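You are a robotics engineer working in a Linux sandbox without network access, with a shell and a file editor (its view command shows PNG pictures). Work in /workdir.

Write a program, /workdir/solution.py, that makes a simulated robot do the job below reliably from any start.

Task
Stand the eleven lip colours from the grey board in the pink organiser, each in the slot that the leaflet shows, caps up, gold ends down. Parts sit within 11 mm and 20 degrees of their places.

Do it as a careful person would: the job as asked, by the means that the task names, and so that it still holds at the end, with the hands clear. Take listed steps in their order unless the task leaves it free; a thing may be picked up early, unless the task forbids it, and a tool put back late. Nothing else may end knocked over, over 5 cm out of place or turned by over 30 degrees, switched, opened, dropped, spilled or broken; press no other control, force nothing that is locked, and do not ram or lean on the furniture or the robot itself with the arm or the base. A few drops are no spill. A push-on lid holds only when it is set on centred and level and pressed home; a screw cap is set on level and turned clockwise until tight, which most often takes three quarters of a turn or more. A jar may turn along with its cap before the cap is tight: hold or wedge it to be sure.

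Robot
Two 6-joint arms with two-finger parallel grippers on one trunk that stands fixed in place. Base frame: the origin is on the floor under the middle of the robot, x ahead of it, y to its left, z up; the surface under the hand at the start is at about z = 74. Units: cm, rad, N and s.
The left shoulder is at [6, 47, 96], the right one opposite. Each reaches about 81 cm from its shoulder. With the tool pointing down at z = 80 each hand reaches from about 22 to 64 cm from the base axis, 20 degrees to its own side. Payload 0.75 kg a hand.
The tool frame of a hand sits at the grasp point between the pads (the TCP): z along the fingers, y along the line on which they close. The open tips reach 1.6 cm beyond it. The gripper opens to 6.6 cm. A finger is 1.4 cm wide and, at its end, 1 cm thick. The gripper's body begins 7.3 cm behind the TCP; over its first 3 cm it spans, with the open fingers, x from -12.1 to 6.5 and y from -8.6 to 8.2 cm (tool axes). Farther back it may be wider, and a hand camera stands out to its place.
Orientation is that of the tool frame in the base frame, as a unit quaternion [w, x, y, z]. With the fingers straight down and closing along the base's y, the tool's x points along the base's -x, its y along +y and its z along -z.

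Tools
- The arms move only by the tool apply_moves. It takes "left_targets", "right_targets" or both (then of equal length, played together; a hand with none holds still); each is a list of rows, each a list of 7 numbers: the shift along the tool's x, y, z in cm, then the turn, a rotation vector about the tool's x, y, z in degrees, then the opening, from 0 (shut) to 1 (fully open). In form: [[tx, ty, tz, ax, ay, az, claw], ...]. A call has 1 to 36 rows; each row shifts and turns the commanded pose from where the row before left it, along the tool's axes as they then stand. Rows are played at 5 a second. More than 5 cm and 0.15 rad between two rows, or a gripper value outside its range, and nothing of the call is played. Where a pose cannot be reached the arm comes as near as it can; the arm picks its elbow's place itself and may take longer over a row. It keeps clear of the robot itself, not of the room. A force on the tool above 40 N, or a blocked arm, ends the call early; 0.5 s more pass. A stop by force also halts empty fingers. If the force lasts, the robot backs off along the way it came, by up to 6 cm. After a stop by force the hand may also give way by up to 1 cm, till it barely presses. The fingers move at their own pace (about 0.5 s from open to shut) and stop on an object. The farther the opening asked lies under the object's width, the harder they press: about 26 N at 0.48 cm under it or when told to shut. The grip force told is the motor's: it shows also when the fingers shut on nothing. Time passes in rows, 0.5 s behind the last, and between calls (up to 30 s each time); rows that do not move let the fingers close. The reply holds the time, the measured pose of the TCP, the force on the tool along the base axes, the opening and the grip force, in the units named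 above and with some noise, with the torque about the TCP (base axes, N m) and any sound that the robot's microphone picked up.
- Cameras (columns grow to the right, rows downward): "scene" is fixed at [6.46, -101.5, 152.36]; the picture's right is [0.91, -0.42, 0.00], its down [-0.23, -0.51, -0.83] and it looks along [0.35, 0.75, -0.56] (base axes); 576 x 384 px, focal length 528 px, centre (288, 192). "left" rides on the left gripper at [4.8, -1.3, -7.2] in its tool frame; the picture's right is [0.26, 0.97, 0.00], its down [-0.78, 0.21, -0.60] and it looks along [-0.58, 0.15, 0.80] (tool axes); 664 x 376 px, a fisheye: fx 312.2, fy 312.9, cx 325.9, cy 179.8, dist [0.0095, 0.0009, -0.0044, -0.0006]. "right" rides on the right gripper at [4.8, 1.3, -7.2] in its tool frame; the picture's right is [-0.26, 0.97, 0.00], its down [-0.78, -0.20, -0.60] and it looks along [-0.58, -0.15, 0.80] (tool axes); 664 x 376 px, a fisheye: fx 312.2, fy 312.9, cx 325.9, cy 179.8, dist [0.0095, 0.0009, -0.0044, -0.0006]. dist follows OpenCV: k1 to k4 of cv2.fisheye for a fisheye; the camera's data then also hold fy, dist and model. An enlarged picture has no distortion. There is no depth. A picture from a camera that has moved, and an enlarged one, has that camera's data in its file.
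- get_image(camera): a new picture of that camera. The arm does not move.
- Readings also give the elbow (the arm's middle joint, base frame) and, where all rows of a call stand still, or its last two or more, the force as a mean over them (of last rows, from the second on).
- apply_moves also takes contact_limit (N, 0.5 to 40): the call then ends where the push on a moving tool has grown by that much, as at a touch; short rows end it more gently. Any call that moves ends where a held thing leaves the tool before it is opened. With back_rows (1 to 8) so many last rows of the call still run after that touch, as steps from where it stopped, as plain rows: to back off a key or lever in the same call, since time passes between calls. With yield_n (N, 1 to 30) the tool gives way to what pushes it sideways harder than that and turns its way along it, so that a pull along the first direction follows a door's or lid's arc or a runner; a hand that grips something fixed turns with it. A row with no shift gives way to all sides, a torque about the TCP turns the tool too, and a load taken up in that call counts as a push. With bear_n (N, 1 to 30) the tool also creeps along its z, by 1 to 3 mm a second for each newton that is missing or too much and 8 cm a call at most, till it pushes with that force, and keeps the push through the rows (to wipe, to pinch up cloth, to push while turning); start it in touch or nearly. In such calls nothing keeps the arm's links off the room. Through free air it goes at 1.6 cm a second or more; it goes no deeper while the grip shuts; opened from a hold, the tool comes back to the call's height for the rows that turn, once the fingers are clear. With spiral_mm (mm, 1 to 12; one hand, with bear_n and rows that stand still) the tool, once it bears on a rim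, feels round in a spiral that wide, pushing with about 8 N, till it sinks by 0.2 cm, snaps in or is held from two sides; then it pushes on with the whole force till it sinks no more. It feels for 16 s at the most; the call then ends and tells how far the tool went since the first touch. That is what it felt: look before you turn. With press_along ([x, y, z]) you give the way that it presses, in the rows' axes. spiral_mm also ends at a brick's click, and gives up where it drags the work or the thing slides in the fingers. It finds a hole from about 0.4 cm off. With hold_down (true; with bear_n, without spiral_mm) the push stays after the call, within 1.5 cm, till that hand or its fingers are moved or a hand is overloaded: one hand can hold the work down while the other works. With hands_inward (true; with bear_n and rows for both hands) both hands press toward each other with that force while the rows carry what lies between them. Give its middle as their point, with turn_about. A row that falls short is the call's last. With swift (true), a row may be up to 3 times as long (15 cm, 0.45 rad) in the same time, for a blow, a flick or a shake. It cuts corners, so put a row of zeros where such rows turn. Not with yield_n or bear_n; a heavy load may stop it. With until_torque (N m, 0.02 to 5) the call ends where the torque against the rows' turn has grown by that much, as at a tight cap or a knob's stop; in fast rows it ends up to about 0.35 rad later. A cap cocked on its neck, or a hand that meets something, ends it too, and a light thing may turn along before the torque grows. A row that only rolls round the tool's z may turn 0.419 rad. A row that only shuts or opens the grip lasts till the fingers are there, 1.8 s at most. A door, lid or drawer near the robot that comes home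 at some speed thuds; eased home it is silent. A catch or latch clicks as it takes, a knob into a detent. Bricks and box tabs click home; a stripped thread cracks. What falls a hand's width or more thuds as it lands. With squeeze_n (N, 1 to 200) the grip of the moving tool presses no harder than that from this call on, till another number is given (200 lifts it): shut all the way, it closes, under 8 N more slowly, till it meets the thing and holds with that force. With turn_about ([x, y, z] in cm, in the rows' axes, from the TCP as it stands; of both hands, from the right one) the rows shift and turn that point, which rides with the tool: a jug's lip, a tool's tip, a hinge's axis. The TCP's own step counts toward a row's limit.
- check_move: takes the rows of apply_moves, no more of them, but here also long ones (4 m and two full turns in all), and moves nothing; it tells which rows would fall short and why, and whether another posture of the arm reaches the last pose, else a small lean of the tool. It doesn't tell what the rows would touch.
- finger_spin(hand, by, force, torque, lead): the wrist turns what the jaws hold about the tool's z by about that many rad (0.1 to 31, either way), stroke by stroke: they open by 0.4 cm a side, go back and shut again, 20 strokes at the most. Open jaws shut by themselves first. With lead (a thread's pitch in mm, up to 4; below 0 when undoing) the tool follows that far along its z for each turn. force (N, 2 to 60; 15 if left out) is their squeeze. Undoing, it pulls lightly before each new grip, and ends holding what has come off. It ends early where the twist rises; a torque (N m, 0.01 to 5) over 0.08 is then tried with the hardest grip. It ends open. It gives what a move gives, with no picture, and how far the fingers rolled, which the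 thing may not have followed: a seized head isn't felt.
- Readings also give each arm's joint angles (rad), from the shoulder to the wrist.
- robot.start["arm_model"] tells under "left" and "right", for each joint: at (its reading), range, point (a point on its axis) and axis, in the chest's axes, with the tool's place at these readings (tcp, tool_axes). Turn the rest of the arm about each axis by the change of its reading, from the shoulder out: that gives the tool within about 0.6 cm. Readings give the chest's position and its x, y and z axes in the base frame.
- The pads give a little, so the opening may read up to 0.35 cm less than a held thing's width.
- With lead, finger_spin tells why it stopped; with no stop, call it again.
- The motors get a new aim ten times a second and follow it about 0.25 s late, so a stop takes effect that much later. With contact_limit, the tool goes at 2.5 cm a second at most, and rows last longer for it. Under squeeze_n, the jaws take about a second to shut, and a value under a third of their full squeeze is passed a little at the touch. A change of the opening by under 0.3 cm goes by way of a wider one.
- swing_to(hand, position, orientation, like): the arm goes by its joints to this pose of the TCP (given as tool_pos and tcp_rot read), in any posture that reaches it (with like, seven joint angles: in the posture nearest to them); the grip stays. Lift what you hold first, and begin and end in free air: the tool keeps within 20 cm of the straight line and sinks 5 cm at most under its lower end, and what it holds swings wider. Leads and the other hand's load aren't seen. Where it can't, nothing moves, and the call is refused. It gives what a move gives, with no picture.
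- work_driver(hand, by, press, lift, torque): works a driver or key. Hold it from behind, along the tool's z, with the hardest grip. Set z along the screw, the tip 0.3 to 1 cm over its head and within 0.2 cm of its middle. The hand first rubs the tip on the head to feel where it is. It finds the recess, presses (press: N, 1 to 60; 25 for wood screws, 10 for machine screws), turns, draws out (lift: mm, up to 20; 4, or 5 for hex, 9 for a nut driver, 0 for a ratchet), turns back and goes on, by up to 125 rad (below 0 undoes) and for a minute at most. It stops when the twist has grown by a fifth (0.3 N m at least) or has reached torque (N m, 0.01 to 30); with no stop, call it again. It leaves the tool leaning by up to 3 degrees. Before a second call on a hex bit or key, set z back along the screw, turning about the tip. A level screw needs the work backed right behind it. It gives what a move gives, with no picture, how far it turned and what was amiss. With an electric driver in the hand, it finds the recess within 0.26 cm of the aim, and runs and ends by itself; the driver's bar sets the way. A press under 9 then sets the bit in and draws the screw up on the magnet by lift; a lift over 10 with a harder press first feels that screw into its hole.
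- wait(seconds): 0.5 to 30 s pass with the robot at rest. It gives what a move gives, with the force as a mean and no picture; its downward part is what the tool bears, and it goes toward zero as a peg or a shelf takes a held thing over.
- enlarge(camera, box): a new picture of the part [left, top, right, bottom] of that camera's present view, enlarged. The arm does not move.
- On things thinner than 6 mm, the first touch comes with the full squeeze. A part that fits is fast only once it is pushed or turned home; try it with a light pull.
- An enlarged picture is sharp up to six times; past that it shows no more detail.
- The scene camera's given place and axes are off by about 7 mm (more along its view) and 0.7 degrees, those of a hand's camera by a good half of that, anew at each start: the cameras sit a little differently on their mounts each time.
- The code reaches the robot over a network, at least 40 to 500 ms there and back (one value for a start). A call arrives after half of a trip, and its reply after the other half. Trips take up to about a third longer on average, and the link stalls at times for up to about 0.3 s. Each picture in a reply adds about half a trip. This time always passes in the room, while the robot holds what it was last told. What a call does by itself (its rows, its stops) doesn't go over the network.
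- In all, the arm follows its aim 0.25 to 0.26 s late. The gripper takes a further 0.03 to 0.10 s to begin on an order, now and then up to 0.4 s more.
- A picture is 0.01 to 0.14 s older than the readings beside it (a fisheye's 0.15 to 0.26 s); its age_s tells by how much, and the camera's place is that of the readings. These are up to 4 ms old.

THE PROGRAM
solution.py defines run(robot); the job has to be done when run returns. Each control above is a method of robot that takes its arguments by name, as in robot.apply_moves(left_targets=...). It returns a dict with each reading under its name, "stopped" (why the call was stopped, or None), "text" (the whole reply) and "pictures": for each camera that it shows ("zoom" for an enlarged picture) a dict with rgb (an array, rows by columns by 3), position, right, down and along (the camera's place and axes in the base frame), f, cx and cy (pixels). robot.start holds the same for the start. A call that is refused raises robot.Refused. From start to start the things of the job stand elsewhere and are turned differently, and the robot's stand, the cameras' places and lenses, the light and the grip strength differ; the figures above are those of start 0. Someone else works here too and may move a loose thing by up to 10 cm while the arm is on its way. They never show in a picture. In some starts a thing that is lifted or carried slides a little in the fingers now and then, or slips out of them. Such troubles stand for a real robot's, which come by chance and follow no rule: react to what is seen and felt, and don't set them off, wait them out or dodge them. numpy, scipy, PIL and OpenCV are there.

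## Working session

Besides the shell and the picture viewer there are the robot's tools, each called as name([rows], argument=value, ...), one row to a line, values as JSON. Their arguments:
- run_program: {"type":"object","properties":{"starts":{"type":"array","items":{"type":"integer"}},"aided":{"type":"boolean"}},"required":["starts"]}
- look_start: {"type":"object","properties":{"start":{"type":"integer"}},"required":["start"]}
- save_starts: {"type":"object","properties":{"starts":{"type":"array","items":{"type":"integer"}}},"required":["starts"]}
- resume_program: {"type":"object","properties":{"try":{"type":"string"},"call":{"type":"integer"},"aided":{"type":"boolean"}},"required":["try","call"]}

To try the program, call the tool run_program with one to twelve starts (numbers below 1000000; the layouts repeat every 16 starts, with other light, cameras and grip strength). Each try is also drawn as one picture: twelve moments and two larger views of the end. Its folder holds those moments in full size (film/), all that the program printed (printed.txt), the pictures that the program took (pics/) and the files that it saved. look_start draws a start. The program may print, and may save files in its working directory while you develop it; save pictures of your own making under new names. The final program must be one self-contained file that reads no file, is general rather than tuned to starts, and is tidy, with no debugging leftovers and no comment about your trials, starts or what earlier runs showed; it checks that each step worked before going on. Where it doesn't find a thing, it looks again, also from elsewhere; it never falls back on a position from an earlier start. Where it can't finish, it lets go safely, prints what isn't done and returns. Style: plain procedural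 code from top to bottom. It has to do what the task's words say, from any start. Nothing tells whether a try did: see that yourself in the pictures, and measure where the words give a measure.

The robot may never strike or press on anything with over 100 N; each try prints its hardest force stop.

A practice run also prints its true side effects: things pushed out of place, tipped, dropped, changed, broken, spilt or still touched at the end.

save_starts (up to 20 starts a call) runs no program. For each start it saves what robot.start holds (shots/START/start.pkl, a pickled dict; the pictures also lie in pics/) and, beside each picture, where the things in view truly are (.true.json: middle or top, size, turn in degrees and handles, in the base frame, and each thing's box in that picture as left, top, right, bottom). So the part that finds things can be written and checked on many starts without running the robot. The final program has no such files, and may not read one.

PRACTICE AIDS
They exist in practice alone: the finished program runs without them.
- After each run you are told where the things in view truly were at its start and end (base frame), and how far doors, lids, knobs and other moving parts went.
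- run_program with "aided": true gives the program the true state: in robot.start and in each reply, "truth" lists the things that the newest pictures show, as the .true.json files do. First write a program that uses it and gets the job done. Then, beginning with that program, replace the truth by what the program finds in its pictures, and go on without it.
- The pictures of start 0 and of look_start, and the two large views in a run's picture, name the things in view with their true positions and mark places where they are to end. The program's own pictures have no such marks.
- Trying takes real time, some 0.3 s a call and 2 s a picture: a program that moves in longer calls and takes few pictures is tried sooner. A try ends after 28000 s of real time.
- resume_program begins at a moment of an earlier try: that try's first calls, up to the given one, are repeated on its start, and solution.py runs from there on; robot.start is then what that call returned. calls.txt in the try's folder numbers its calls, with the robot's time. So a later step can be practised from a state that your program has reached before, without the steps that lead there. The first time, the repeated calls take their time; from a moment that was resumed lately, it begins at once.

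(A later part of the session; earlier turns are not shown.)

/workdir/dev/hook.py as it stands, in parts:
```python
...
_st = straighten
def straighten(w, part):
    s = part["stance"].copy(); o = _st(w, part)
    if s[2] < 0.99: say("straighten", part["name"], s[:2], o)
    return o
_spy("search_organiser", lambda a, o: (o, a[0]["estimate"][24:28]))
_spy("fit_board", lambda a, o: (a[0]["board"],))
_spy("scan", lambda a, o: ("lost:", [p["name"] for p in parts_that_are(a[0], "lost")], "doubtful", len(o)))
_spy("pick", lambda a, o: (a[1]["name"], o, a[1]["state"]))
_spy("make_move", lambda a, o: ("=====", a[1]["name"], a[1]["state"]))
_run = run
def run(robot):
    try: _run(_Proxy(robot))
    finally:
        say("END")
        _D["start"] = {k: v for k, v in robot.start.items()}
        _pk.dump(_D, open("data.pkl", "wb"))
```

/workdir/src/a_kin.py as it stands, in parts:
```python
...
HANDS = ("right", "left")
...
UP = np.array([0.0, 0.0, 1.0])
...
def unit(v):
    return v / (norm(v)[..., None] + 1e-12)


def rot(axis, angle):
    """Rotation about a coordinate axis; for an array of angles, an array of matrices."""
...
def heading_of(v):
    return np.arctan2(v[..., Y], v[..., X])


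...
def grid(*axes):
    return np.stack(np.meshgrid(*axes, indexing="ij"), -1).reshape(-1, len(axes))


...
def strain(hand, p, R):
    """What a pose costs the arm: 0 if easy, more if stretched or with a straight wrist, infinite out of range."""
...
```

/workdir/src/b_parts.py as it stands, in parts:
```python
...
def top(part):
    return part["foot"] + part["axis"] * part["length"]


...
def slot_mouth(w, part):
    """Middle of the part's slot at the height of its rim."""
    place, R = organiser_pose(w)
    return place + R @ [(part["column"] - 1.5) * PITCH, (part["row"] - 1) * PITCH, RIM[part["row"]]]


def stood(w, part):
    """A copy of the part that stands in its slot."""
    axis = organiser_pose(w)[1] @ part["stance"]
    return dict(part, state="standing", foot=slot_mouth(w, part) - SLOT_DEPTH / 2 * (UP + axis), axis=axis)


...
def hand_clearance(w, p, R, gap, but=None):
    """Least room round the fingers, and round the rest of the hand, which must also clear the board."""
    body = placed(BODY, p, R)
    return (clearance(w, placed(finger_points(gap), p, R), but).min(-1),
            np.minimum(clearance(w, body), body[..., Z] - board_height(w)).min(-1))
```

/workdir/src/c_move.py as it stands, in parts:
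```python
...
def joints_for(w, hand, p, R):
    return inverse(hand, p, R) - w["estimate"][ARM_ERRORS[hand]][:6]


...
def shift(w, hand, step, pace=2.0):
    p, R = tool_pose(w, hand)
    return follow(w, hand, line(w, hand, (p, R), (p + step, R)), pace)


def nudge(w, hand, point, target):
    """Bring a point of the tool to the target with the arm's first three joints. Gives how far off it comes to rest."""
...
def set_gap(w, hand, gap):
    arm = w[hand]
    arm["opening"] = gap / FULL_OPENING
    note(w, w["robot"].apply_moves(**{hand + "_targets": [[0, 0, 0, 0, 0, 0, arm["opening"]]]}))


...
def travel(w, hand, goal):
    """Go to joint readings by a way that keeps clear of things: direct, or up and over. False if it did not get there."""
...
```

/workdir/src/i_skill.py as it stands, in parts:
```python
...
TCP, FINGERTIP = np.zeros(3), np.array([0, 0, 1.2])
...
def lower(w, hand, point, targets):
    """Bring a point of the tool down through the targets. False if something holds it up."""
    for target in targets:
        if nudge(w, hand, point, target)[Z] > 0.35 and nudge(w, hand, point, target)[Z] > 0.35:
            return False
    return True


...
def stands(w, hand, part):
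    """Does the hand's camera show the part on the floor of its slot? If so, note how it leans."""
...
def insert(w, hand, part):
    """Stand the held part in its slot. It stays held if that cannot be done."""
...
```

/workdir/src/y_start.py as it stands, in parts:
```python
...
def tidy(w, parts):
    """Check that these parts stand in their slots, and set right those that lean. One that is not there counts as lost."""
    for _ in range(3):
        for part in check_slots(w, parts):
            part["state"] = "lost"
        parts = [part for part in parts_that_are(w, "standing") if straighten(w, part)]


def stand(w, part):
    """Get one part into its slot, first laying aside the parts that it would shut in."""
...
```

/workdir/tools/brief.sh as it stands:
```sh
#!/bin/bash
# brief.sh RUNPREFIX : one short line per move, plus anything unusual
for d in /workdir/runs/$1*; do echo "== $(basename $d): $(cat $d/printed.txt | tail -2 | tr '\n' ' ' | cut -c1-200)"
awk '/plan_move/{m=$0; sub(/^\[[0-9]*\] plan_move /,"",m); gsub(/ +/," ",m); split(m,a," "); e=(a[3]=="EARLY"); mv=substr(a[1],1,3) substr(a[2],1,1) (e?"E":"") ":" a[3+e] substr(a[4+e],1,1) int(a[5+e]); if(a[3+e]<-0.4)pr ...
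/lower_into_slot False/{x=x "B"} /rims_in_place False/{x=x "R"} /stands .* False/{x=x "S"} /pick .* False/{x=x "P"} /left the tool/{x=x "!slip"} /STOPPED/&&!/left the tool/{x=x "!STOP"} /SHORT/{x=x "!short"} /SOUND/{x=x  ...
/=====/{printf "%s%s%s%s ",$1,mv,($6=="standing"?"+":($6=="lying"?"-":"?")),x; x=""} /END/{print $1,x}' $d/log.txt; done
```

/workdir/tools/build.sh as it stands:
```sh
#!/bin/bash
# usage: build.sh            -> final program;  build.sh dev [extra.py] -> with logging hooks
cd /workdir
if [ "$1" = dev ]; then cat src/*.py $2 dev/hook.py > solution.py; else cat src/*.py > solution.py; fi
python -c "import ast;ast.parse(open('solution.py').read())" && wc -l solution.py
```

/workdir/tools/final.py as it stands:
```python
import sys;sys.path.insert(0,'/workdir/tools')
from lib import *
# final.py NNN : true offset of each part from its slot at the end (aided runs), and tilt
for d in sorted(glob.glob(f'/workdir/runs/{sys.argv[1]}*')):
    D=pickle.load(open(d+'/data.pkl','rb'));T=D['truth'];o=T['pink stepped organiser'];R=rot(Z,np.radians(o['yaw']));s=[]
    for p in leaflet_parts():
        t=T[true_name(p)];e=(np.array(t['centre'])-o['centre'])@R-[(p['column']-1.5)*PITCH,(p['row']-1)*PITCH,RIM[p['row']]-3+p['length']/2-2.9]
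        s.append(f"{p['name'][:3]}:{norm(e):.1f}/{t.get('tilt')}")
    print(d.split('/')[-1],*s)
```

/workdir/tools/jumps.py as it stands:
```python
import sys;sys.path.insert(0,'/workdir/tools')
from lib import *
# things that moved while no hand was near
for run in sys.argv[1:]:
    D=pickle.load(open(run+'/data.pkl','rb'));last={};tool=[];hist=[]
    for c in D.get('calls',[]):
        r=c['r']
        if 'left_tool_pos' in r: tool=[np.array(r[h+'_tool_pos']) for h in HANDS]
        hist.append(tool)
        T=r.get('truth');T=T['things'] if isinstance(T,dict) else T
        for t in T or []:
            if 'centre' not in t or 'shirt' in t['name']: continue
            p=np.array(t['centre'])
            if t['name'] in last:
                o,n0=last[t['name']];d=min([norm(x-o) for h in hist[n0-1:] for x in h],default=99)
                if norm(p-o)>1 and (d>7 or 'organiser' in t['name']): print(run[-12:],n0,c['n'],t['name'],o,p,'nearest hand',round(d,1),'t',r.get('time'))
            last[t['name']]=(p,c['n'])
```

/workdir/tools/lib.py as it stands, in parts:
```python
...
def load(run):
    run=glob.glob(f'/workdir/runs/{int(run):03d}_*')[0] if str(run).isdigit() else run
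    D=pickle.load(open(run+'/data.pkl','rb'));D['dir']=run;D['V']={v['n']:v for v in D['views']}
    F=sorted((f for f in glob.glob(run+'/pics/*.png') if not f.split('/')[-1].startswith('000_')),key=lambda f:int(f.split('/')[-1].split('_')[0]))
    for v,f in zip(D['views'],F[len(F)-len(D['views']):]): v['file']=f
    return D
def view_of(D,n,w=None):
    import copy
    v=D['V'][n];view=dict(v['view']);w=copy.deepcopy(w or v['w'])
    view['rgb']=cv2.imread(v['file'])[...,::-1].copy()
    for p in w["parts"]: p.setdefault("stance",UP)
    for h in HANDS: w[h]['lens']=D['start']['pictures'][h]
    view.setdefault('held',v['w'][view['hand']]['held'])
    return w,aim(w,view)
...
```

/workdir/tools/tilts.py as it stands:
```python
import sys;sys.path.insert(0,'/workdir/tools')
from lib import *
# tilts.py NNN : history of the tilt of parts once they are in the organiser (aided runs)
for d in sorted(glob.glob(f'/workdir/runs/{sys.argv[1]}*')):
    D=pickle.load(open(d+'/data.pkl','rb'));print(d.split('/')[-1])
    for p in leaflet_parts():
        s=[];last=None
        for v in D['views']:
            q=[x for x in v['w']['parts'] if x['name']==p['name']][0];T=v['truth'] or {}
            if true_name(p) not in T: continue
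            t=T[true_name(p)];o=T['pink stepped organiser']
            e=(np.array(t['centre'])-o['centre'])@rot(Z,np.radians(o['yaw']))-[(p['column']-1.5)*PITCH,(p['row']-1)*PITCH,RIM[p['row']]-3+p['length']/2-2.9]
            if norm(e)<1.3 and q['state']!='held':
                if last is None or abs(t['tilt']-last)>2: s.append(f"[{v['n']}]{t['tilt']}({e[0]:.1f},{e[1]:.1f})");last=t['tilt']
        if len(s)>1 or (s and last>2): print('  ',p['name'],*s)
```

run_program(starts=[18,29,26,25,23,28], aided=true)

```text
start 18: the program ran to its end; ended at 1097 s after 459 calls; force stops 0; side effects: none; picture: runs/014_start18/film.png
truly, at the start (base frame, cm): pink stepped organiser middle [44.4, -7.2, 77.7], turned -42.0 degrees; red lip gloss middle [43.0, -27.2, 75.7], turned -97.0 degrees; yellow lip gloss middle [56.7, 14.4, 75.7], turned -84.0 degrees; purple lip gloss middle [42.9, 3.0, 75.7], turned 81.0 degrees; green lip gloss middle [56.3, -21.6, 75.7], turned 94.0 degrees; blue lip tint middle [55.5, -33.2, 75.7], turned -101.0 degrees; orange lip tint middle [42.7, 14.8, 75.7], turned -101.0 degrees; pink lip tint middle [56.9, 2.6, 75.7], turned -93.0 degrees; teal lip tint middle [41.9, -21.2, 75.7], turned -80.0 degrees; black lipstick middle [43.2, 8.8, 75.8], turned -86.0 degrees; white lipstick middle [41.3, -33.5, 75.8], turned 77.0 degrees; brown lipstick middle [56.4, 8.4, 75.8], turned 100.0 degrees; grey felt board middle [49.3, -9.3, 74.4], turned -91.0 degrees; white washing basket middle [57.5, 39.0, 78.5], turned 180.0 degrees; lilac t-shirt middle [59.8, 39.8, 78.8]
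truly, at the end (base frame, cm): pink stepped organiser middle [44.4, -7.1, 77.7], turned -42.0 degrees; red lip gloss middle [43.3, -2.3, 82.9], turned -73.0 degrees; yellow lip gloss middle [45.4, -4.1, 82.9], turned -80.0 degrees; purple lip gloss middle [47.2, -5.8, 82.9], turned -73.0 degrees; green lip gloss middle [49.3, -7.8, 82.9], turned -18.0 degrees; blue lip tint middle [41.5, -4.3, 80.8], turned -135.0 degrees; orange lip tint middle [43.5, -6.1, 80.8], turned -123.0 degrees; pink lip tint middle [45.5, -7.9, 80.8], turned 42.0 degrees; teal lip tint middle [47.5, -9.8, 80.8], turned 39.0 degrees; black lipstick middle [39.6, -6.4, 78.9], turned -65.0 degrees; white lipstick middle [41.6, -8.3, 78.9], turned -3.0 degrees; brown lipstick middle [45.5, -11.8, 78.9], turned -22.0 degrees
All eleven lip colours stand in their slots.

start 29: the program ran to its end; ended at 971 s after 465 calls; force stops 0; side effects: none; picture: runs/014_start29/film.png
truly, at the start (base frame, cm): pink stepped organiser middle [43.0, -7.9, 77.7], turned -21.0 degrees; red lip gloss middle [46.6, -27.3, 75.7], turned -97.0 degrees; yellow lip gloss middle [60.7, 14.1, 75.7], turned -84.0 degrees; purple lip gloss middle [46.8, 2.9, 75.7], turned 81.0 degrees; green lip gloss middle [60.0, -21.9, 75.7], turned 94.0 degrees; blue lip tint middle [59.1, -33.4, 75.7], turned -101.0 degrees; orange lip tint middle [46.7, 14.7, 75.7], turned -101.0 degrees; pink lip tint middle [60.8, 2.3, 75.7], turned -93.0 degrees; teal lip tint middle [45.6, -21.3, 75.7], turned -80.0 degrees; black lipstick middle [47.2, 8.7, 75.8], turned -86.0 degrees; white lipstick middle [44.9, -33.6, 75.8], turned 77.0 degrees; brown lipstick middle [60.4, 8.1, 75.8], turned 100.0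 degrees; grey felt board middle [53.1, -9.5, 74.4], turned -91.0 degrees
truly, at the end (base frame, cm): pink stepped organiser middle [43.0, -7.5, 77.7], turned -20.0 degrees; red lip gloss middle [39.9, -3.3, 82.9], turned -10.0 degrees; yellow lip gloss middle [42.5, -4.4, 82.9], turned 9.0 degrees; purple lip gloss middle [45.2, -5.4, 82.9], turned -114.0 degrees; green lip gloss middle [47.7, -6.4, 82.9], turned 8.0 degrees; blue lip tint middle [39.3, -5.9, 80.8], turned -21.0 degrees; orange lip tint middle [41.8, -7.0, 80.8], turned -23.0 degrees; pink lip tint middle [44.4, -7.8, 80.8], turned -21.0 degrees; teal lip tint middle [46.9, -8.8, 80.8], turned -17.0 degrees; black lipstick middle [38.2, -8.6, 78.9], turned -11.0 degrees; white lipstick middle [40.7, -9.7, 78.9], turned 24.0 degrees; brown lipstick middle [45.8, -11.5, 78.9], turned -10.0 degrees
All eleven lip colours stand in their slots.

start 26: the program ran to its end; ended at 944 s after 439 calls; force stops 0; side effects: none; picture: runs/014_start26/film.png
truly, at the start (base frame, cm): pink stepped organiser middle [46.8, -9.8, 77.7], turned 87.0 degrees; red lip gloss middle [40.1, -26.9, 75.7], turned -95.0 degrees; yellow lip gloss middle [52.7, 15.0, 75.7], turned -82.0 degrees; purple lip gloss middle [39.2, 3.3, 75.7], turned 83.0 degrees; green lip gloss middle [53.2, -21.0, 75.7], turned 96.0 degrees; blue lip tint middle [52.8, -32.6, 75.7], turned -99.0 degrees; orange lip tint middle [38.7, 15.1, 75.7], turned -99.0 degrees; pink lip tint middle [53.2, 3.2, 75.7], turned -91.0 degrees; teal lip tint middle [38.8, -20.9, 75.7], turned -78.0 degrees; black lipstick middle [39.3, 9.1, 75.8], turned -84.0 degrees; white lipstick middle [38.6, -33.2, 75.8], turned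 79.0 degrees; brown lipstick middle [52.5, 9.0, 75.8], turned 102.0 degrees; grey felt board middle [45.9, -8.8, 74.4], turned -89.0 degrees; white washing basket middle [57.5, 39.0, 78.5], turned -180.0 degrees; lilac t-shirt middle [59.7, 39.8, 78.8]
truly, at the end (base frame, cm): pink stepped organiser middle [46.8, -9.8, 77.7], turned 87.0 degrees; red lip gloss middle [44.0, -13.7, 82.9], turned 36.0 degrees; yellow lip gloss middle [44.1, -11.0, 82.9], turned 37.0 degrees; purple lip gloss middle [44.2, -8.2, 82.9], turned 26.0 degrees; green lip gloss middle [44.3, -5.6, 82.9], turned 25.0 degrees; blue lip tint middle [46.4, -13.8, 80.8], turned -3.0 degrees; orange lip tint middle [46.5, -11.0, 80.8], turned -3.0 degrees; pink lip tint middle [47.5, -8.2, 80.9], turned -3.0 degrees; teal lip tint middle [46.8, -5.7, 80.8], turned 178.0 degrees; black lipstick middle [49.2, -13.9, 78.9], turned 21.0 degrees; white lipstick middle [49.3, -11.2, 78.9], turned 22.0 degrees; brown lipstick middle [49.6, -6.0, 78.9], turned 177.0 degrees
All eleven lip colours stand in their slots.

start 25: the program ran to its end; ended at 996 s after 415 calls; force stops 0; side effects: none; picture: runs/014_start25/film.png
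truly, at the start (base frame, cm): pink stepped organiser middle [39.6, -12.3, 77.7], turned -24.0 degrees; red lip gloss middle [36.6, -32.3, 75.7], turned -99.0 degrees; yellow lip gloss middle [51.7, 8.8, 75.7], turned -86.0 degrees; purple lip gloss middle [37.5, -2.2, 75.7], turned 79.0 degrees; green lip gloss middle [50.1, -27.2, 75.7], turned 92.0 degrees; blue lip tint middle [48.9, -38.8, 75.7], turned -103.0 degrees; orange lip tint middle [37.7, 9.7, 75.7], turned -103.0 degrees; pink lip tint middle [51.5, -3.0, 75.7], turned -95.0 degrees; teal lip tint middle [35.7, -26.3, 75.7], turned -82.0 degrees; black lipstick middle [38.0, 3.6, 75.8], turned -88.0 degrees; white lipstick middle [34.7, -38.6, 75.8], turned 75.0 degrees; brown lipstick middle [51.2, 2.8, 75.8], turned 98.0 degrees; grey felt board middle [43.5, -14.7, 74.4], turned -93.0 degrees; white washing basket middle [52.5, 34.0, 78.5], turned 180.0 degrees; lilac t-shirt middle [54.8, 34.8, 78.8]
truly, at the end (base frame, cm): pink stepped organiser middle [39.6, -12.2, 77.7], turned -24.0 degrees; red lip gloss middle [36.8, -8.1, 82.9], turned -14.0 degrees; yellow lip gloss middle [39.5, -9.3, 82.9], turned -116.0 degrees; purple lip gloss middle [41.9, -10.4, 82.9], turned 17.0 degrees; green lip gloss middle [44.2, -11.3, 82.9], turned 25.0 degrees; blue lip tint middle [36.1, -10.7, 80.8], turned -26.0 degrees; orange lip tint middle [38.4, -11.5, 80.8], turned -24.0 degrees; pink lip tint middle [40.8, -12.6, 80.8], turned -19.0 degrees; teal lip tint middle [43.3, -13.7, 80.8], turned -23.0 degrees; black lipstick middle [34.7, -13.1, 78.9], turned -9.0 degrees; white lipstick middle [37.3, -14.2, 78.9], turned 13.0 degrees; brown lipstick middle [42.1, -16.4, 78.9], turned -25.0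 degrees; lilac t-shirt middle [54.8, 34.8, 78.8]; white washing basket middle [52.5, 34.0, 78.5], turned 180.0 degrees; grey felt board middle [43.5, -14.7, 74.4], turned -93.0 degrees
All eleven lip colours stand in their slots.

start 23: the program ran to its end; ended at 913 s after 439 calls; force stops 0; side effects: none; picture: runs/014_start23/film.png
truly, at the start (base frame, cm): pink stepped organiser middle [48.5, -3.7, 77.7], turned -15.0 degrees; red lip gloss middle [45.5, -19.0, 75.7], turned -97.0 degrees; yellow lip gloss middle [59.1, 22.6, 75.7], turned -84.0 degrees; purple lip gloss middle [45.3, 11.2, 75.7], turned 81.0 degrees; green lip gloss middle [58.8, -13.4, 75.7], turned 94.0 degrees; blue lip tint middle [58.0, -25.0, 75.7], turned -101.0 degrees; orange lip tint middle [45.1, 23.0, 75.7], turned -101.0 degrees; pink lip tint middle [59.3, 10.8, 75.7], turned -93.0 degrees; teal lip tint middle [44.4, -13.0, 75.7], turned -80.0 degrees; black lipstick middle [45.6, 17.0, 75.8], turned -86.0 degrees; white lipstick middle [43.8, -25.3, 75.8], turned 77.0 degrees; brown lipstick middle [58.8, 16.6, 75.8], turned 100.0 degrees; grey felt board middle [51.8, -1.1, 74.4], turned -91.0 degrees; lilac t-shirt middle [64.7, 44.8, 78.8]; white washing basket middle [62.5, 44.0, 78.5], turned -180.0 degrees
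truly, at the end (base frame, cm): pink stepped organiser middle [48.5, -3.6, 77.7], turned -15.0 degrees; red lip gloss middle [45.3, 0.1, 82.9], turned -65.0 degrees; yellow lip gloss middle [47.9, -0.6, 82.9], turned -67.0 degrees; purple lip gloss middle [50.6, -1.4, 82.9], turned -94.0 degrees; green lip gloss middle [53.1, -2.0, 82.9], turned -19.0 degrees; blue lip tint middle [44.7, -2.4, 80.8], turned -109.0 degrees; orange lip tint middle [47.1, -3.1, 80.8], turned -17.0 degrees; pink lip tint middle [49.9, -3.8, 80.8], turned -23.0 degrees; teal lip tint middle [52.5, -4.6, 80.8], turned -14.0 degrees; black lipstick middle [44.0, -4.9, 78.9], turned -94.0 degrees; white lipstick middle [46.6, -5.8, 78.9], turned 24.0 degrees; brown lipstick middle [51.7, -7.3, 78.9], turned -15.0 degrees
All eleven lip colours stand in their slots.

start 28: the program ran to its end; ended at 999 s after 447 calls; force stops 0; side effects: none; picture: runs/014_start28/film.png
truly, at the start (base frame, cm): pink stepped organiser middle [51.2, -6.9, 77.7], turned 172.0 degrees; red lip gloss middle [38.0, -25.7, 75.7], turned -93.0 degrees; yellow lip gloss middle [49.1, 16.6, 75.7], turned -80.0 degrees; purple lip gloss middle [36.0, 4.4, 75.7], turned 85.0 degrees; green lip gloss middle [50.9, -19.4, 75.7], turned 98.0 degrees; blue lip tint middle [50.8, -31.0, 75.7], turned -97.0 degrees; orange lip tint middle [35.1, 16.2, 75.7], turned -97.0 degrees; pink lip tint middle [50.0, 4.8, 75.7], turned -89.0 degrees; teal lip tint middle [36.5, -19.8, 75.7], turned -76.0 degrees; black lipstick middle [36.0, 10.2, 75.8], turned -82.0 degrees; white lipstick middle [36.7, -32.1, 75.8], turned 81.0 degrees; brown lipstick middle [49.2, 10.6, 75.8], turned 104.0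 degrees; grey felt board middle [43.2, -7.5, 74.4], turned -87.0 degrees; lilac t-shirt middle [54.8, 39.8, 78.8]; white washing basket middle [52.5, 39.0, 78.5], turned 180.0 degrees
truly, at the end (base frame, cm): pink stepped organiser middle [51.2, -7.0, 77.7], turned 172.0 degrees; red lip gloss middle [54.9, -10.1, 82.9], turned -105.0 degrees; yellow lip gloss middle [52.2, -10.0, 82.9], turned -107.0 degrees; purple lip gloss middle [49.6, -9.4, 82.9], turned -118.0 degrees; green lip gloss middle [46.9, -8.9, 82.9], turned -117.0 degrees; blue lip tint middle [55.0, -7.8, 80.8], turned -102.0 degrees; orange lip tint middle [52.5, -7.2, 80.8], turned -179.0 degrees; pink lip tint middle [49.7, -6.8, 80.8], turned 172.0 degrees; teal lip tint middle [47.1, -6.7, 80.8], turned -99.0 degrees; black lipstick middle [55.4, -5.0, 78.9], turned -165.0 degrees; white lipstick middle [52.9, -4.6, 78.9], turned -151.0 degrees; brown lipstick middle [47.4, -3.7, 78.9], turned 4.0 degrees; white washing basket middle [52.5, 39.0, 78.5], turned 180.0 degrees; lilac t-shirt middle [54.8, 39.8, 78.8]; folded lilac t-shirt middle [46.9, -58.4, 76.9], turned -89.0 degrees
All eleven lip colours stand in their slots.
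```

```bash
cd /workdir; tools/brief.sh 014; python tools/final.py 014; python tools/tilts.py 014; grep -h straighten runs/014_*/log.txt
```

```text
== 014_start18: All eleven lip colours stand in their slots. 
[76]greg:0.96r65+ pintE:-0.73l60(giveup) [99]purg:0.97r55+ [114]yelg:0.58l60- [141]yelg:0.89r55+ [171]redg:0.98r55+R [186]blut:0.64r90- [209]blut:0.71r55+ [224]orat:0.5l75- [251]orat:0.57l45+ [266]pint:0.17l60- [280]pint:0.4l120- [306]pint:0.58r55+ [332]teat:0.6r65+ [347]blal:0.89l90- [374]blal:0.98r55+ [401]whil:0.97r55+ [417]brol:0.83l60- [444]brol:0.98r55+ [459] 
== 014_start23: All eleven lip colours stand in their slots. 
[74]greg:0.99r55+ [101]purg:0.96l55+ [116]yelg:0.8l75- [141]yelg:0.97r55+ [164]redg:0.92r75+ [178]teat:0.9r90- [201]teat:0.99r55+ [217]pint:0.61l75- [245]pint:0.75r55+ [261]orat:0.6l60- [288]orat:0.72r45+ [303]blut:0.64r90- [330]blut:0.72r65+ [357]blal:0.69l65+ [384]whil:0.97r55+ [399]brol:0.84l75- [424]brol:0.95r45+ [439] 
== 014_start25: All eleven lip colours stand in their slots. 
[77]redg:0.96r65+ [92]yelg:0.45l75- [117]yelg:0.76l75+ [141]purg:0.97r55+ [164]greg:0.92r75+ [191]blut:0.89r65+ [207]orat:0.49l60- [231]orat:0.62r55+ [245]pint:0.35r75- [271]pint:0.76r55+ [297]teat:0.76r55+ [314]blal:0.9l90- [339]blal:0.98r55+ [353]whil:0.89r90- [376]whil:0.97r55+ [400]brol:0.99r55+ [415] 
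== 014_start26: All eleven lip colours stand in their slots. 
[77]greg:0.95r65+ [101]purg:0.97r55+ [116]yelg:0.72l75- [142]yelg:0.93r65+ [166]redg:0.97r55+ [181]pintE:0.23l75- [197]teat:0.49r45- [221]teat:0.59l55+ [248]pint:0.35r55+ [264]orat:0.37l60-vvv [289]orat:0.46r55+vvv [327]blut:0.68r75+^vvv [352]brol:0.29l65+vvv [379]whil:0.74r55+vvv [394]blal:0.67l90-vvv [419]blal:0.74r55+vvv [439] vvvSvvv
== 014_start28: All eleven lip colours stand in their slots. 
[76]redg:0.96r55+ [91]yelg:0.81l60- [116]yelg:0.96r55+ [141]purg:0.96r55+ [166]greg:0.94r65+ [193]teat:0.63r75+ [208]pint:0.63l75- [231]pint:0.72l55+ [259]orat:0.4l55+ [274]blut:0.13r90- [301]blut:0.2l45+ [326]blal:0.76l55+vvv [341]whil:0.75r90-vvv [366]whil:0.84l45+vvv [376]brol:0.99l55?vvv!slip [393]brol:0.88l75-vvv [402]brol:0.99l55?vvv!slipP [431]brol:0.99l55+vvv [447] vvv
== 014_start29: All eleven lip colours stand in their slots. 
[80]redg:0.97r65+ [95]yelg:0.41l45- [119]yelg:0.82r55+ [147]purg:0.91l45+ [173]greg:0.96r65+ [198]teat:0.8r65+ [213]pint:0.25l45- [228]pint:0.49l45- [255]pint:0.62r45+ [270]orat:0.43l90- [284]orat:0.61l45- [308]orat:0.76r55+ [323]blut:0.69r90- [346]blut:0.77r55+ [362]blal:0.83l90- [386]blal:0.98r55+ [409]whil:0.97r55+ [424]brol:0.78l45- [450]brol:0.89r45+ [465] 
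014_start18 red:0.1/0 yel:0.2/0 pur:0.2/0 gre:0.1/0 blu:0.1/0 ora:0.1/0 pin:0.1/0 tea:0.1/0 bla:0.1/0 whi:0.1/0 bro:0.1/0
014_start23 red:0.0/0 yel:0.0/0 pur:0.1/0 gre:0.0/0 blu:0.2/0 ora:0.2/0 pin:0.2/0 tea:0.1/0 bla:0.3/0 whi:0.1/0 bro:0.1/0
014_start25 red:0.2/0 yel:0.1/0 pur:0.1/0 gre:0.2/0 blu:0.2/0 ora:0.2/0 pin:0.2/0 tea:0.1/0 bla:0.1/0 whi:0.1/0 bro:0.1/0
014_start26 red:0.1/0 yel:0.1/0 pur:0.1/0 gre:0.0/0 blu:0.2/0 ora:0.3/0 pin:0.7/12 tea:0.2/0 bla:0.1/0 whi:0.2/0 bro:0.2/0
014_start28 red:0.2/0 yel:0.1/0 pur:0.1/0 gre:0.2/0 blu:0.3/0 ora:0.0/0 pin:0.2/0 tea:0.3/0 bla:0.2/0 whi:0.1/0 bro:0.2/0
014_start29 red:0.4/0 yel:0.2/0 pur:0.0/0 gre:0.1/0 blu:0.2/0 ora:0.1/0 pin:0.2/0 tea:0.1/0 bla:0.1/0 whi:0.2/0 bro:0.1/0
014_start18
014_start23
014_start25
014_start26
   orange tint [289]12(0.2,-0.7) [301]0(0.1,0.2)
   pink tint [248]12(0.3,-0.6)
014_start28
   blue tint [301]12(0.1,-0.6) [326]0(0.2,0.3)
014_start29
[248] straighten pink tint [ 0.04 -0.21] False
[248] straighten pink tint [ 0.04 -0.21] False
[248] straighten pink tint [ 0.04 -0.21] False
[264] straighten pink tint [ 0.04 -0.21] False
[264] straighten pink tint [ 0.04 -0.21] False
[264] straighten pink tint [ 0.04 -0.21] False
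[298] straighten orange tint [ 0.02 -0.21] True
[298] straighten pink tint [ 0.04 -0.21] False
[302] straighten pink tint [ 0.04 -0.21] False
[302] straighten pink tint [ 0.04 -0.21] False
[327] straighten pink tint [ 0.04 -0.21] False
[327] straighten pink tint [ 0.04 -0.21] False
[327] straighten pink tint [ 0.04 -0.21] False
[352] straighten pink tint [ 0.04 -0.21] False
[352] straighten pink tint [ 0.04 -0.21] False
[352] straighten pink tint [ 0.04 -0.21] False
[379] straighten pink tint [ 0.04 -0.21] False
[379] straighten pink tint [ 0.04 -0.21] False
[379] straighten pink tint [ 0.04 -0.21] False
[394] straighten pink tint [ 0.04 -0.21] False
[394] straighten pink tint [ 0.04 -0.21] False
[394] straighten pink tint [ 0.04 -0.21] False
[419] straighten pink tint [ 0.04 -0.21] False
[419] straighten pink tint [ 0.04 -0.21] False
[419] straighten pink tint [ 0.04 -0.21] False
[438] straighten pink tint [ 0.05 -0.22] False
[438] straighten pink tint [ 0.05 -0.22] False
[438] straighten pink tint [ 0.05 -0.22] False
[301] straighten blue tint [-0.   -0.19] False
[301] straighten blue tint [-0.   -0.19] False
[301] straighten blue tint [-0.   -0.19] False
[326] straighten blue tint [-0.   -0.19] False
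[326] straighten blue tint [-0.   -0.19] False
[326] straighten blue tint [-0.   -0.19] False
[341] straighten blue tint [-0.   -0.19] False
[341] straighten blue tint [-0.   -0.19] False
[341] straighten blue tint [-0.   -0.19] False
[366] straighten blue tint [-0.   -0.19] False
[366] straighten blue tint [-0.   -0.19] False
[366] straighten blue tint [-0.   -0.19] False
[376] straighten blue tint [-0.   -0.19] False
[376] straighten blue tint [-0.   -0.19] False
[376] straighten blue tint [-0.   -0.19] False
[393] straighten blue tint [-0.   -0.19] False
[393] straighten blue tint [-0.   -0.19] False
[393] straighten blue tint [-0.   -0.19] False
[402] straighten blue tint [-0.   -0.19] False
[402] straighten blue tint [-0.   -0.19] False
[402] straighten blue tint [-0.   -0.19] False
[431] straighten blue tint [-0.   -0.19] False
[431] straighten blue tint [-0.   -0.19] False
[431] straighten blue tint [-0.   -0.19] False
```

```bash
cd /workdir && cat > tools/slips.py <<'E'
import sys;sys.path.insert(0,'/workdir/tools')
from lib import *
for d in sorted(sum((glob.glob(f'/workdir/runs/{a}*') for a in sys.argv[1:]),[])):
    try: D=pickle.load(open(d+'/data.pkl','rb'))
    except Exception: continue
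    t0=None
    for c in D['calls']:
        r=c['r']
        for h in HANDS:
            rows=c['k'].get(h+'_targets')
            if rows and len(rows)==1 and rows[0][6]==0: t0=r['time'];p0=np.array(r[h+'_tool_pos']);hh=h
        if r.get('stopped') and 'left the tool' in r['stopped']:
            print(d.split('/')[-1],c['n'],'t',r['time'],'since grip',round(r['time']-t0,1),'from',p0,'at',np.array(r[hh+'_tool_pos']),'gap',r[hh+'_gripper_width'],[l for l in r['text'].split('\n') if 'sound' in l.lower()])
E
python tools/slips.py 0; python tools/jumps.py runs/014_* 2>&1 | tail -20; awk '/^\[(36[7-9]|37[0-9]|380|39[4-9]|40[0-6])\]/' runs/014_start28/log.txt | cut -c1-150 | grep -v straighten
```

```text
[367] set_gap left 3.4 3.41 0.0s
[369] fit_rod brown lipstick lying 0.66 top [-0.04  0.06 -0.1 ] foot [-0.03  0.06 -0.1 ] T [-0.13 -0.05  0.05] 0.5s
[371] nudge 77.43 [ 0.18 -0.13  0.15] [-2.6  3.   1.7] 0.0s
[372] nudge 76.73 [ 0.08  0.01 -0.08] [-2.5  2.9  1.2] 0.0s
[373] set_gap left 0 1.92 0.0s
[374] pick brown lipstick True held 0.6s
[375] STOPPED stopped in row 16 (left hand): the held thing left the tool; the commanded pose is now the measured one
[376] make_move ===== brown lipstick lost 0.7s
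[377] set_gap left 6.6 6.58 0.0s
[379] fit_rod brown lipstick lying 0.71 top [-0.33 -0.   -0.06] foot [-0.03 -0.   -0.05] T [-0.14 -0.06  0.02] 0.5s
[379] scan lost: [] doubtful 0 0.8s
[379] plan_move brown lipstick  0.88 left 75.0 [46.16  8.69 60.  ] 14.7s
[380] set_gap left 3.4 3.41 0.0s
[394] set_gap left 3.4 3.41 0.0s
[396] fit_rod brown lipstick lying 0.63 top [-0.03  0.07 -0.1 ] foot [-0.07  0.08 -0.1 ] T [-0.13 -0.18  0.09] 0.6s
[398] nudge 77.47 [-0.21  0.13 -0.12] [-3.9  2.8  1.6] 0.0s
[399] nudge 76.77 [-0.02 -0.01 -0.1 ] [-4.6  2.9  1.5] 0.0s
[400] set_gap left 0 1.9 0.0s
[401] STOPPED stopped in row 8 (left hand): the held thing left the tool; the commanded pose is now the measured one
[402] pick brown lipstick False lost 0.7s
[402] make_move ===== brown lipstick lost 0.7s
[403] set_gap left 6.6 6.58 0.0s
[405] fit_rod brown lipstick lying 0.69 top [-0.17 -0.   -0.14] foot [ 0.24 -0.   -0.13] T [-0.08 -0.13  0.02] 0.5s
[405] scan lost: [] doubtful 0 0.7s
[405] plan_move brown lipstick  0.99 left 55.0 None 0.4s
[406] set_gap left 3.4 3.39 0.0sTraceback (most recent call last):
  File "/workdir/tools/slips.py", line 7, in <module>
    for c in D['calls']:
             ~^^^^^^^^^
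KeyError: 'calls'
```

View /workdir/runs/014_start28/film.png

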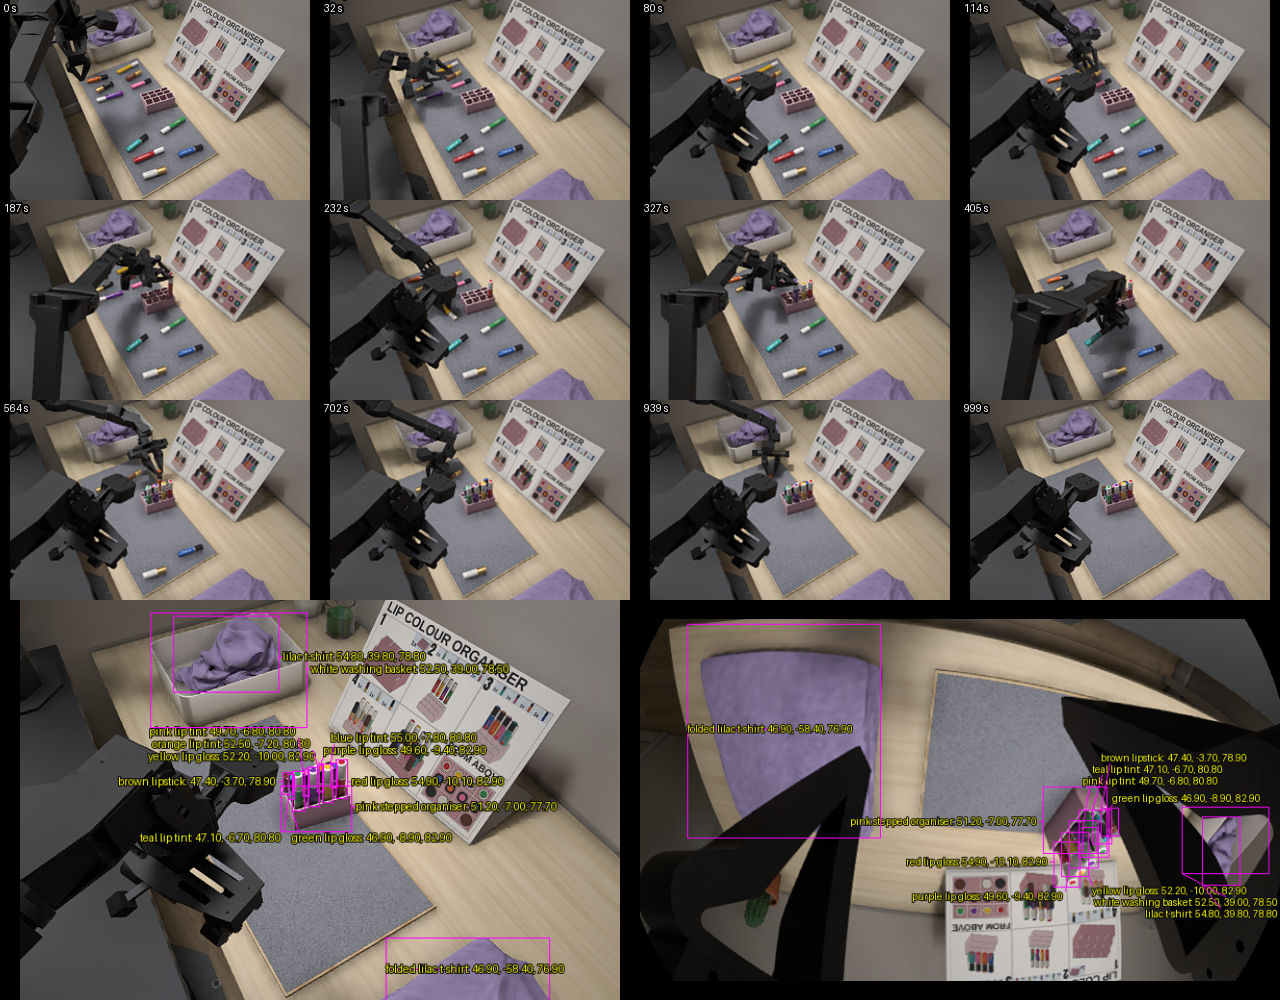

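```bash
cd /workdir && sed -i "s/for c in D\['calls'\]:/for c in (D.get('calls',[]) if isinstance(D,dict) else []):/" tools/slips.py && python tools/slips.py 009 01; cat tools/jumps.py | head -20; python tools/jumps.py runs/014_*
```

```text
009_start3 110 t 240.6 since grip 5.0 from [47.3  23.9  76.66] at [46.5  21.32 85.01] gap 0.02 []
012_start3 221 t 521.4 since grip 3.2 from [45.91  7.53 76.5 ] at [45.29  6.86 78.53] gap 0.03 []
012_start3 777 t 1704.7 since grip 5.8 from [36.6  13.05 76.8 ] at [44.36  1.71 95.94] gap 0.0 []
013_start2 62 t 173.0 since grip 4.3 from [ 51.94 -21.96  76.88] at [ 47.41 -17.81  88.25] gap 0.02 []
013_start20 399 t 882.0 since grip 10.2 from [ 41.07 -27.06  76.53] at [ 43.28 -24.94  78.32] gap 0.0 []
014_start28 375 t 855.5 since grip 6.3 from [45.76  8.61 76.89] at [48.59  4.91 90.2 ] gap 0.0 []
014_start28 401 t 918.1 since grip 2.5 from [47.74 10.82 76.27] at [47.89 10.88 80.13] gap 0.0 []
import sys;sys.path.insert(0,'/workdir/tools')
from lib import *
# things that moved while no hand was near
for run in sys.argv[1:]:
    D=pickle.load(open(run+'/data.pkl','rb'));last={};tool=[];hist=[]
    for c in D.get('calls',[]):
        r=c['r']
        if 'left_tool_pos' in r: tool=[np.array(r[h+'_tool_pos']) for h in HANDS]
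        hist.append(tool)
        T=r.get('truth');T=T['things'] if isinstance(T,dict) else T
        for t in T or []:
            if 'centre' not in t or 'shirt' in t['name']: continue
            p=np.array(t['centre'])
            if t['name'] in last:
                o,n0=last[t['name']];d=min([norm(x-o) for h in hist[n0-1:] for x in h],default=99)
                if norm(p-o)>1 and (d>7 or 'organiser' in t['name']): print(run[-12:],n0,c['n'],t['name'],o,p,'nearest hand',round(d,1),'t',r.get('time'))
            last[t['name']]=(p,c['n'])
```

```bash
cd /workdir && python - <<'E'
def sub(f,a,b):
    s=open(f).read(); assert s.count(a)==1,(f,a,s.count(a)); open(f,'w').write(s.replace(a,b))
B,D,E_,F,G,I,Y=['src/'+x+'.py' for x in 'b_parts d_cam e_org f_rod g_plan i_skill y_start'.split()]
s=open(I).read();s=s[:s.index('def straighten(')]+'''def straighten(w, part):
    """Push a part that leans in its slot upright with the shut fingertips. False if it stands well, or there is no room."""
    if part["stance"][Z] > np.cos(0.14):
        return False
    offset = (top(part) - slot_mouth(w, part)) * [1, 1, 0]
    outward, sideways, roll = np.radians(grid([-25, 0, 20, 40], [-40, -20, 0, 20, 40], [0, 90, 180, 270])).T
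    R = rot(Z, heading_of(offset)) @ rot(Y, np.pi + outward) @ rot(X, sideways) @ rot(Z, roll)
    upright = top(part) - 0.7 * UP - offset + np.outer(1.9 + 1.3 * np.maximum(-outward, 0), unit(offset))
    beside = upright + offset + 0.7 * unit(offset)
    p = np.array([beside + 3 * UP, beside, upright]) - R @ FINGERTIP
    room = np.minimum(*hand_clearance(w, p, R, 0, part)).min(0)
    merits = np.array([np.minimum(room, 1.5) - strain(hand, p, R).max(0) - 0.3 * np.hypot(outward - 0.2, sideways) for hand in HANDS])
    if merits.max() < 0:
        return False
    side, best = np.unravel_index(merits.argmax(), merits.shape)
    hand, beside, upright = HANDS[side], beside[best], upright[best]
    use(w, hand)
    set_gap(w, hand, 0)
    if travel(w, hand, joints_for(w, hand, p[0, best], R[best])):
        if lower(w, hand, FINGERTIP, [beside + UP, beside]):
            for target in ((beside + upright) / 2, upright, upright, beside):
                nudge(w, hand, FINGERTIP, target)
            part.update(stood(w, dict(part, stance=UP)))
        shift(w, hand, 3 * UP)
    return True
''';open(I,'w').write(s)
sub(Y,'''if straighten(w, part)]
''','''if straighten(w, part)]
        if not parts:
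            break
''')
E
cat > /tmp/t.py <<'E'
import sys;sys.path.insert(0,'/workdir/tools')
from lib import *
import lib
class Go(Exception):pass
def use(w,h): raise Go(h)
lib.use=use
for run,n,name in (('014_start26',248,'pink tint'),('014_start28',301,'blue tint'),('013_start20',482,'purple gloss')):
    D=load('/workdir/runs/'+run);w,v=view_of(D,n);lib.take_view=lambda *a:v
    p=[p for p in w['parts'] if p['name']==name][0];stands(w,v['hand'],p)
    try: print(straighten(w,p))
    except Go as e:
        import traceback;L=e.__traceback__.tb_next.tb_frame.f_locals;b=L['best'];print(name,e,L['merits'].max(),np.degrees([L['outward'][b],L['sideways'][b],L['roll'][b]]))
E
python /tmp/t.py; tools/build.sh dev
```

```text
pink tint right 1.0293618473194768 [  0. -40. 270.]
blue tint left 1.010067643803245 [40. 20. 90.]
purple gloss right 1.0126057028535116 [ 20.   0. 270.]
1704 solution.py
```

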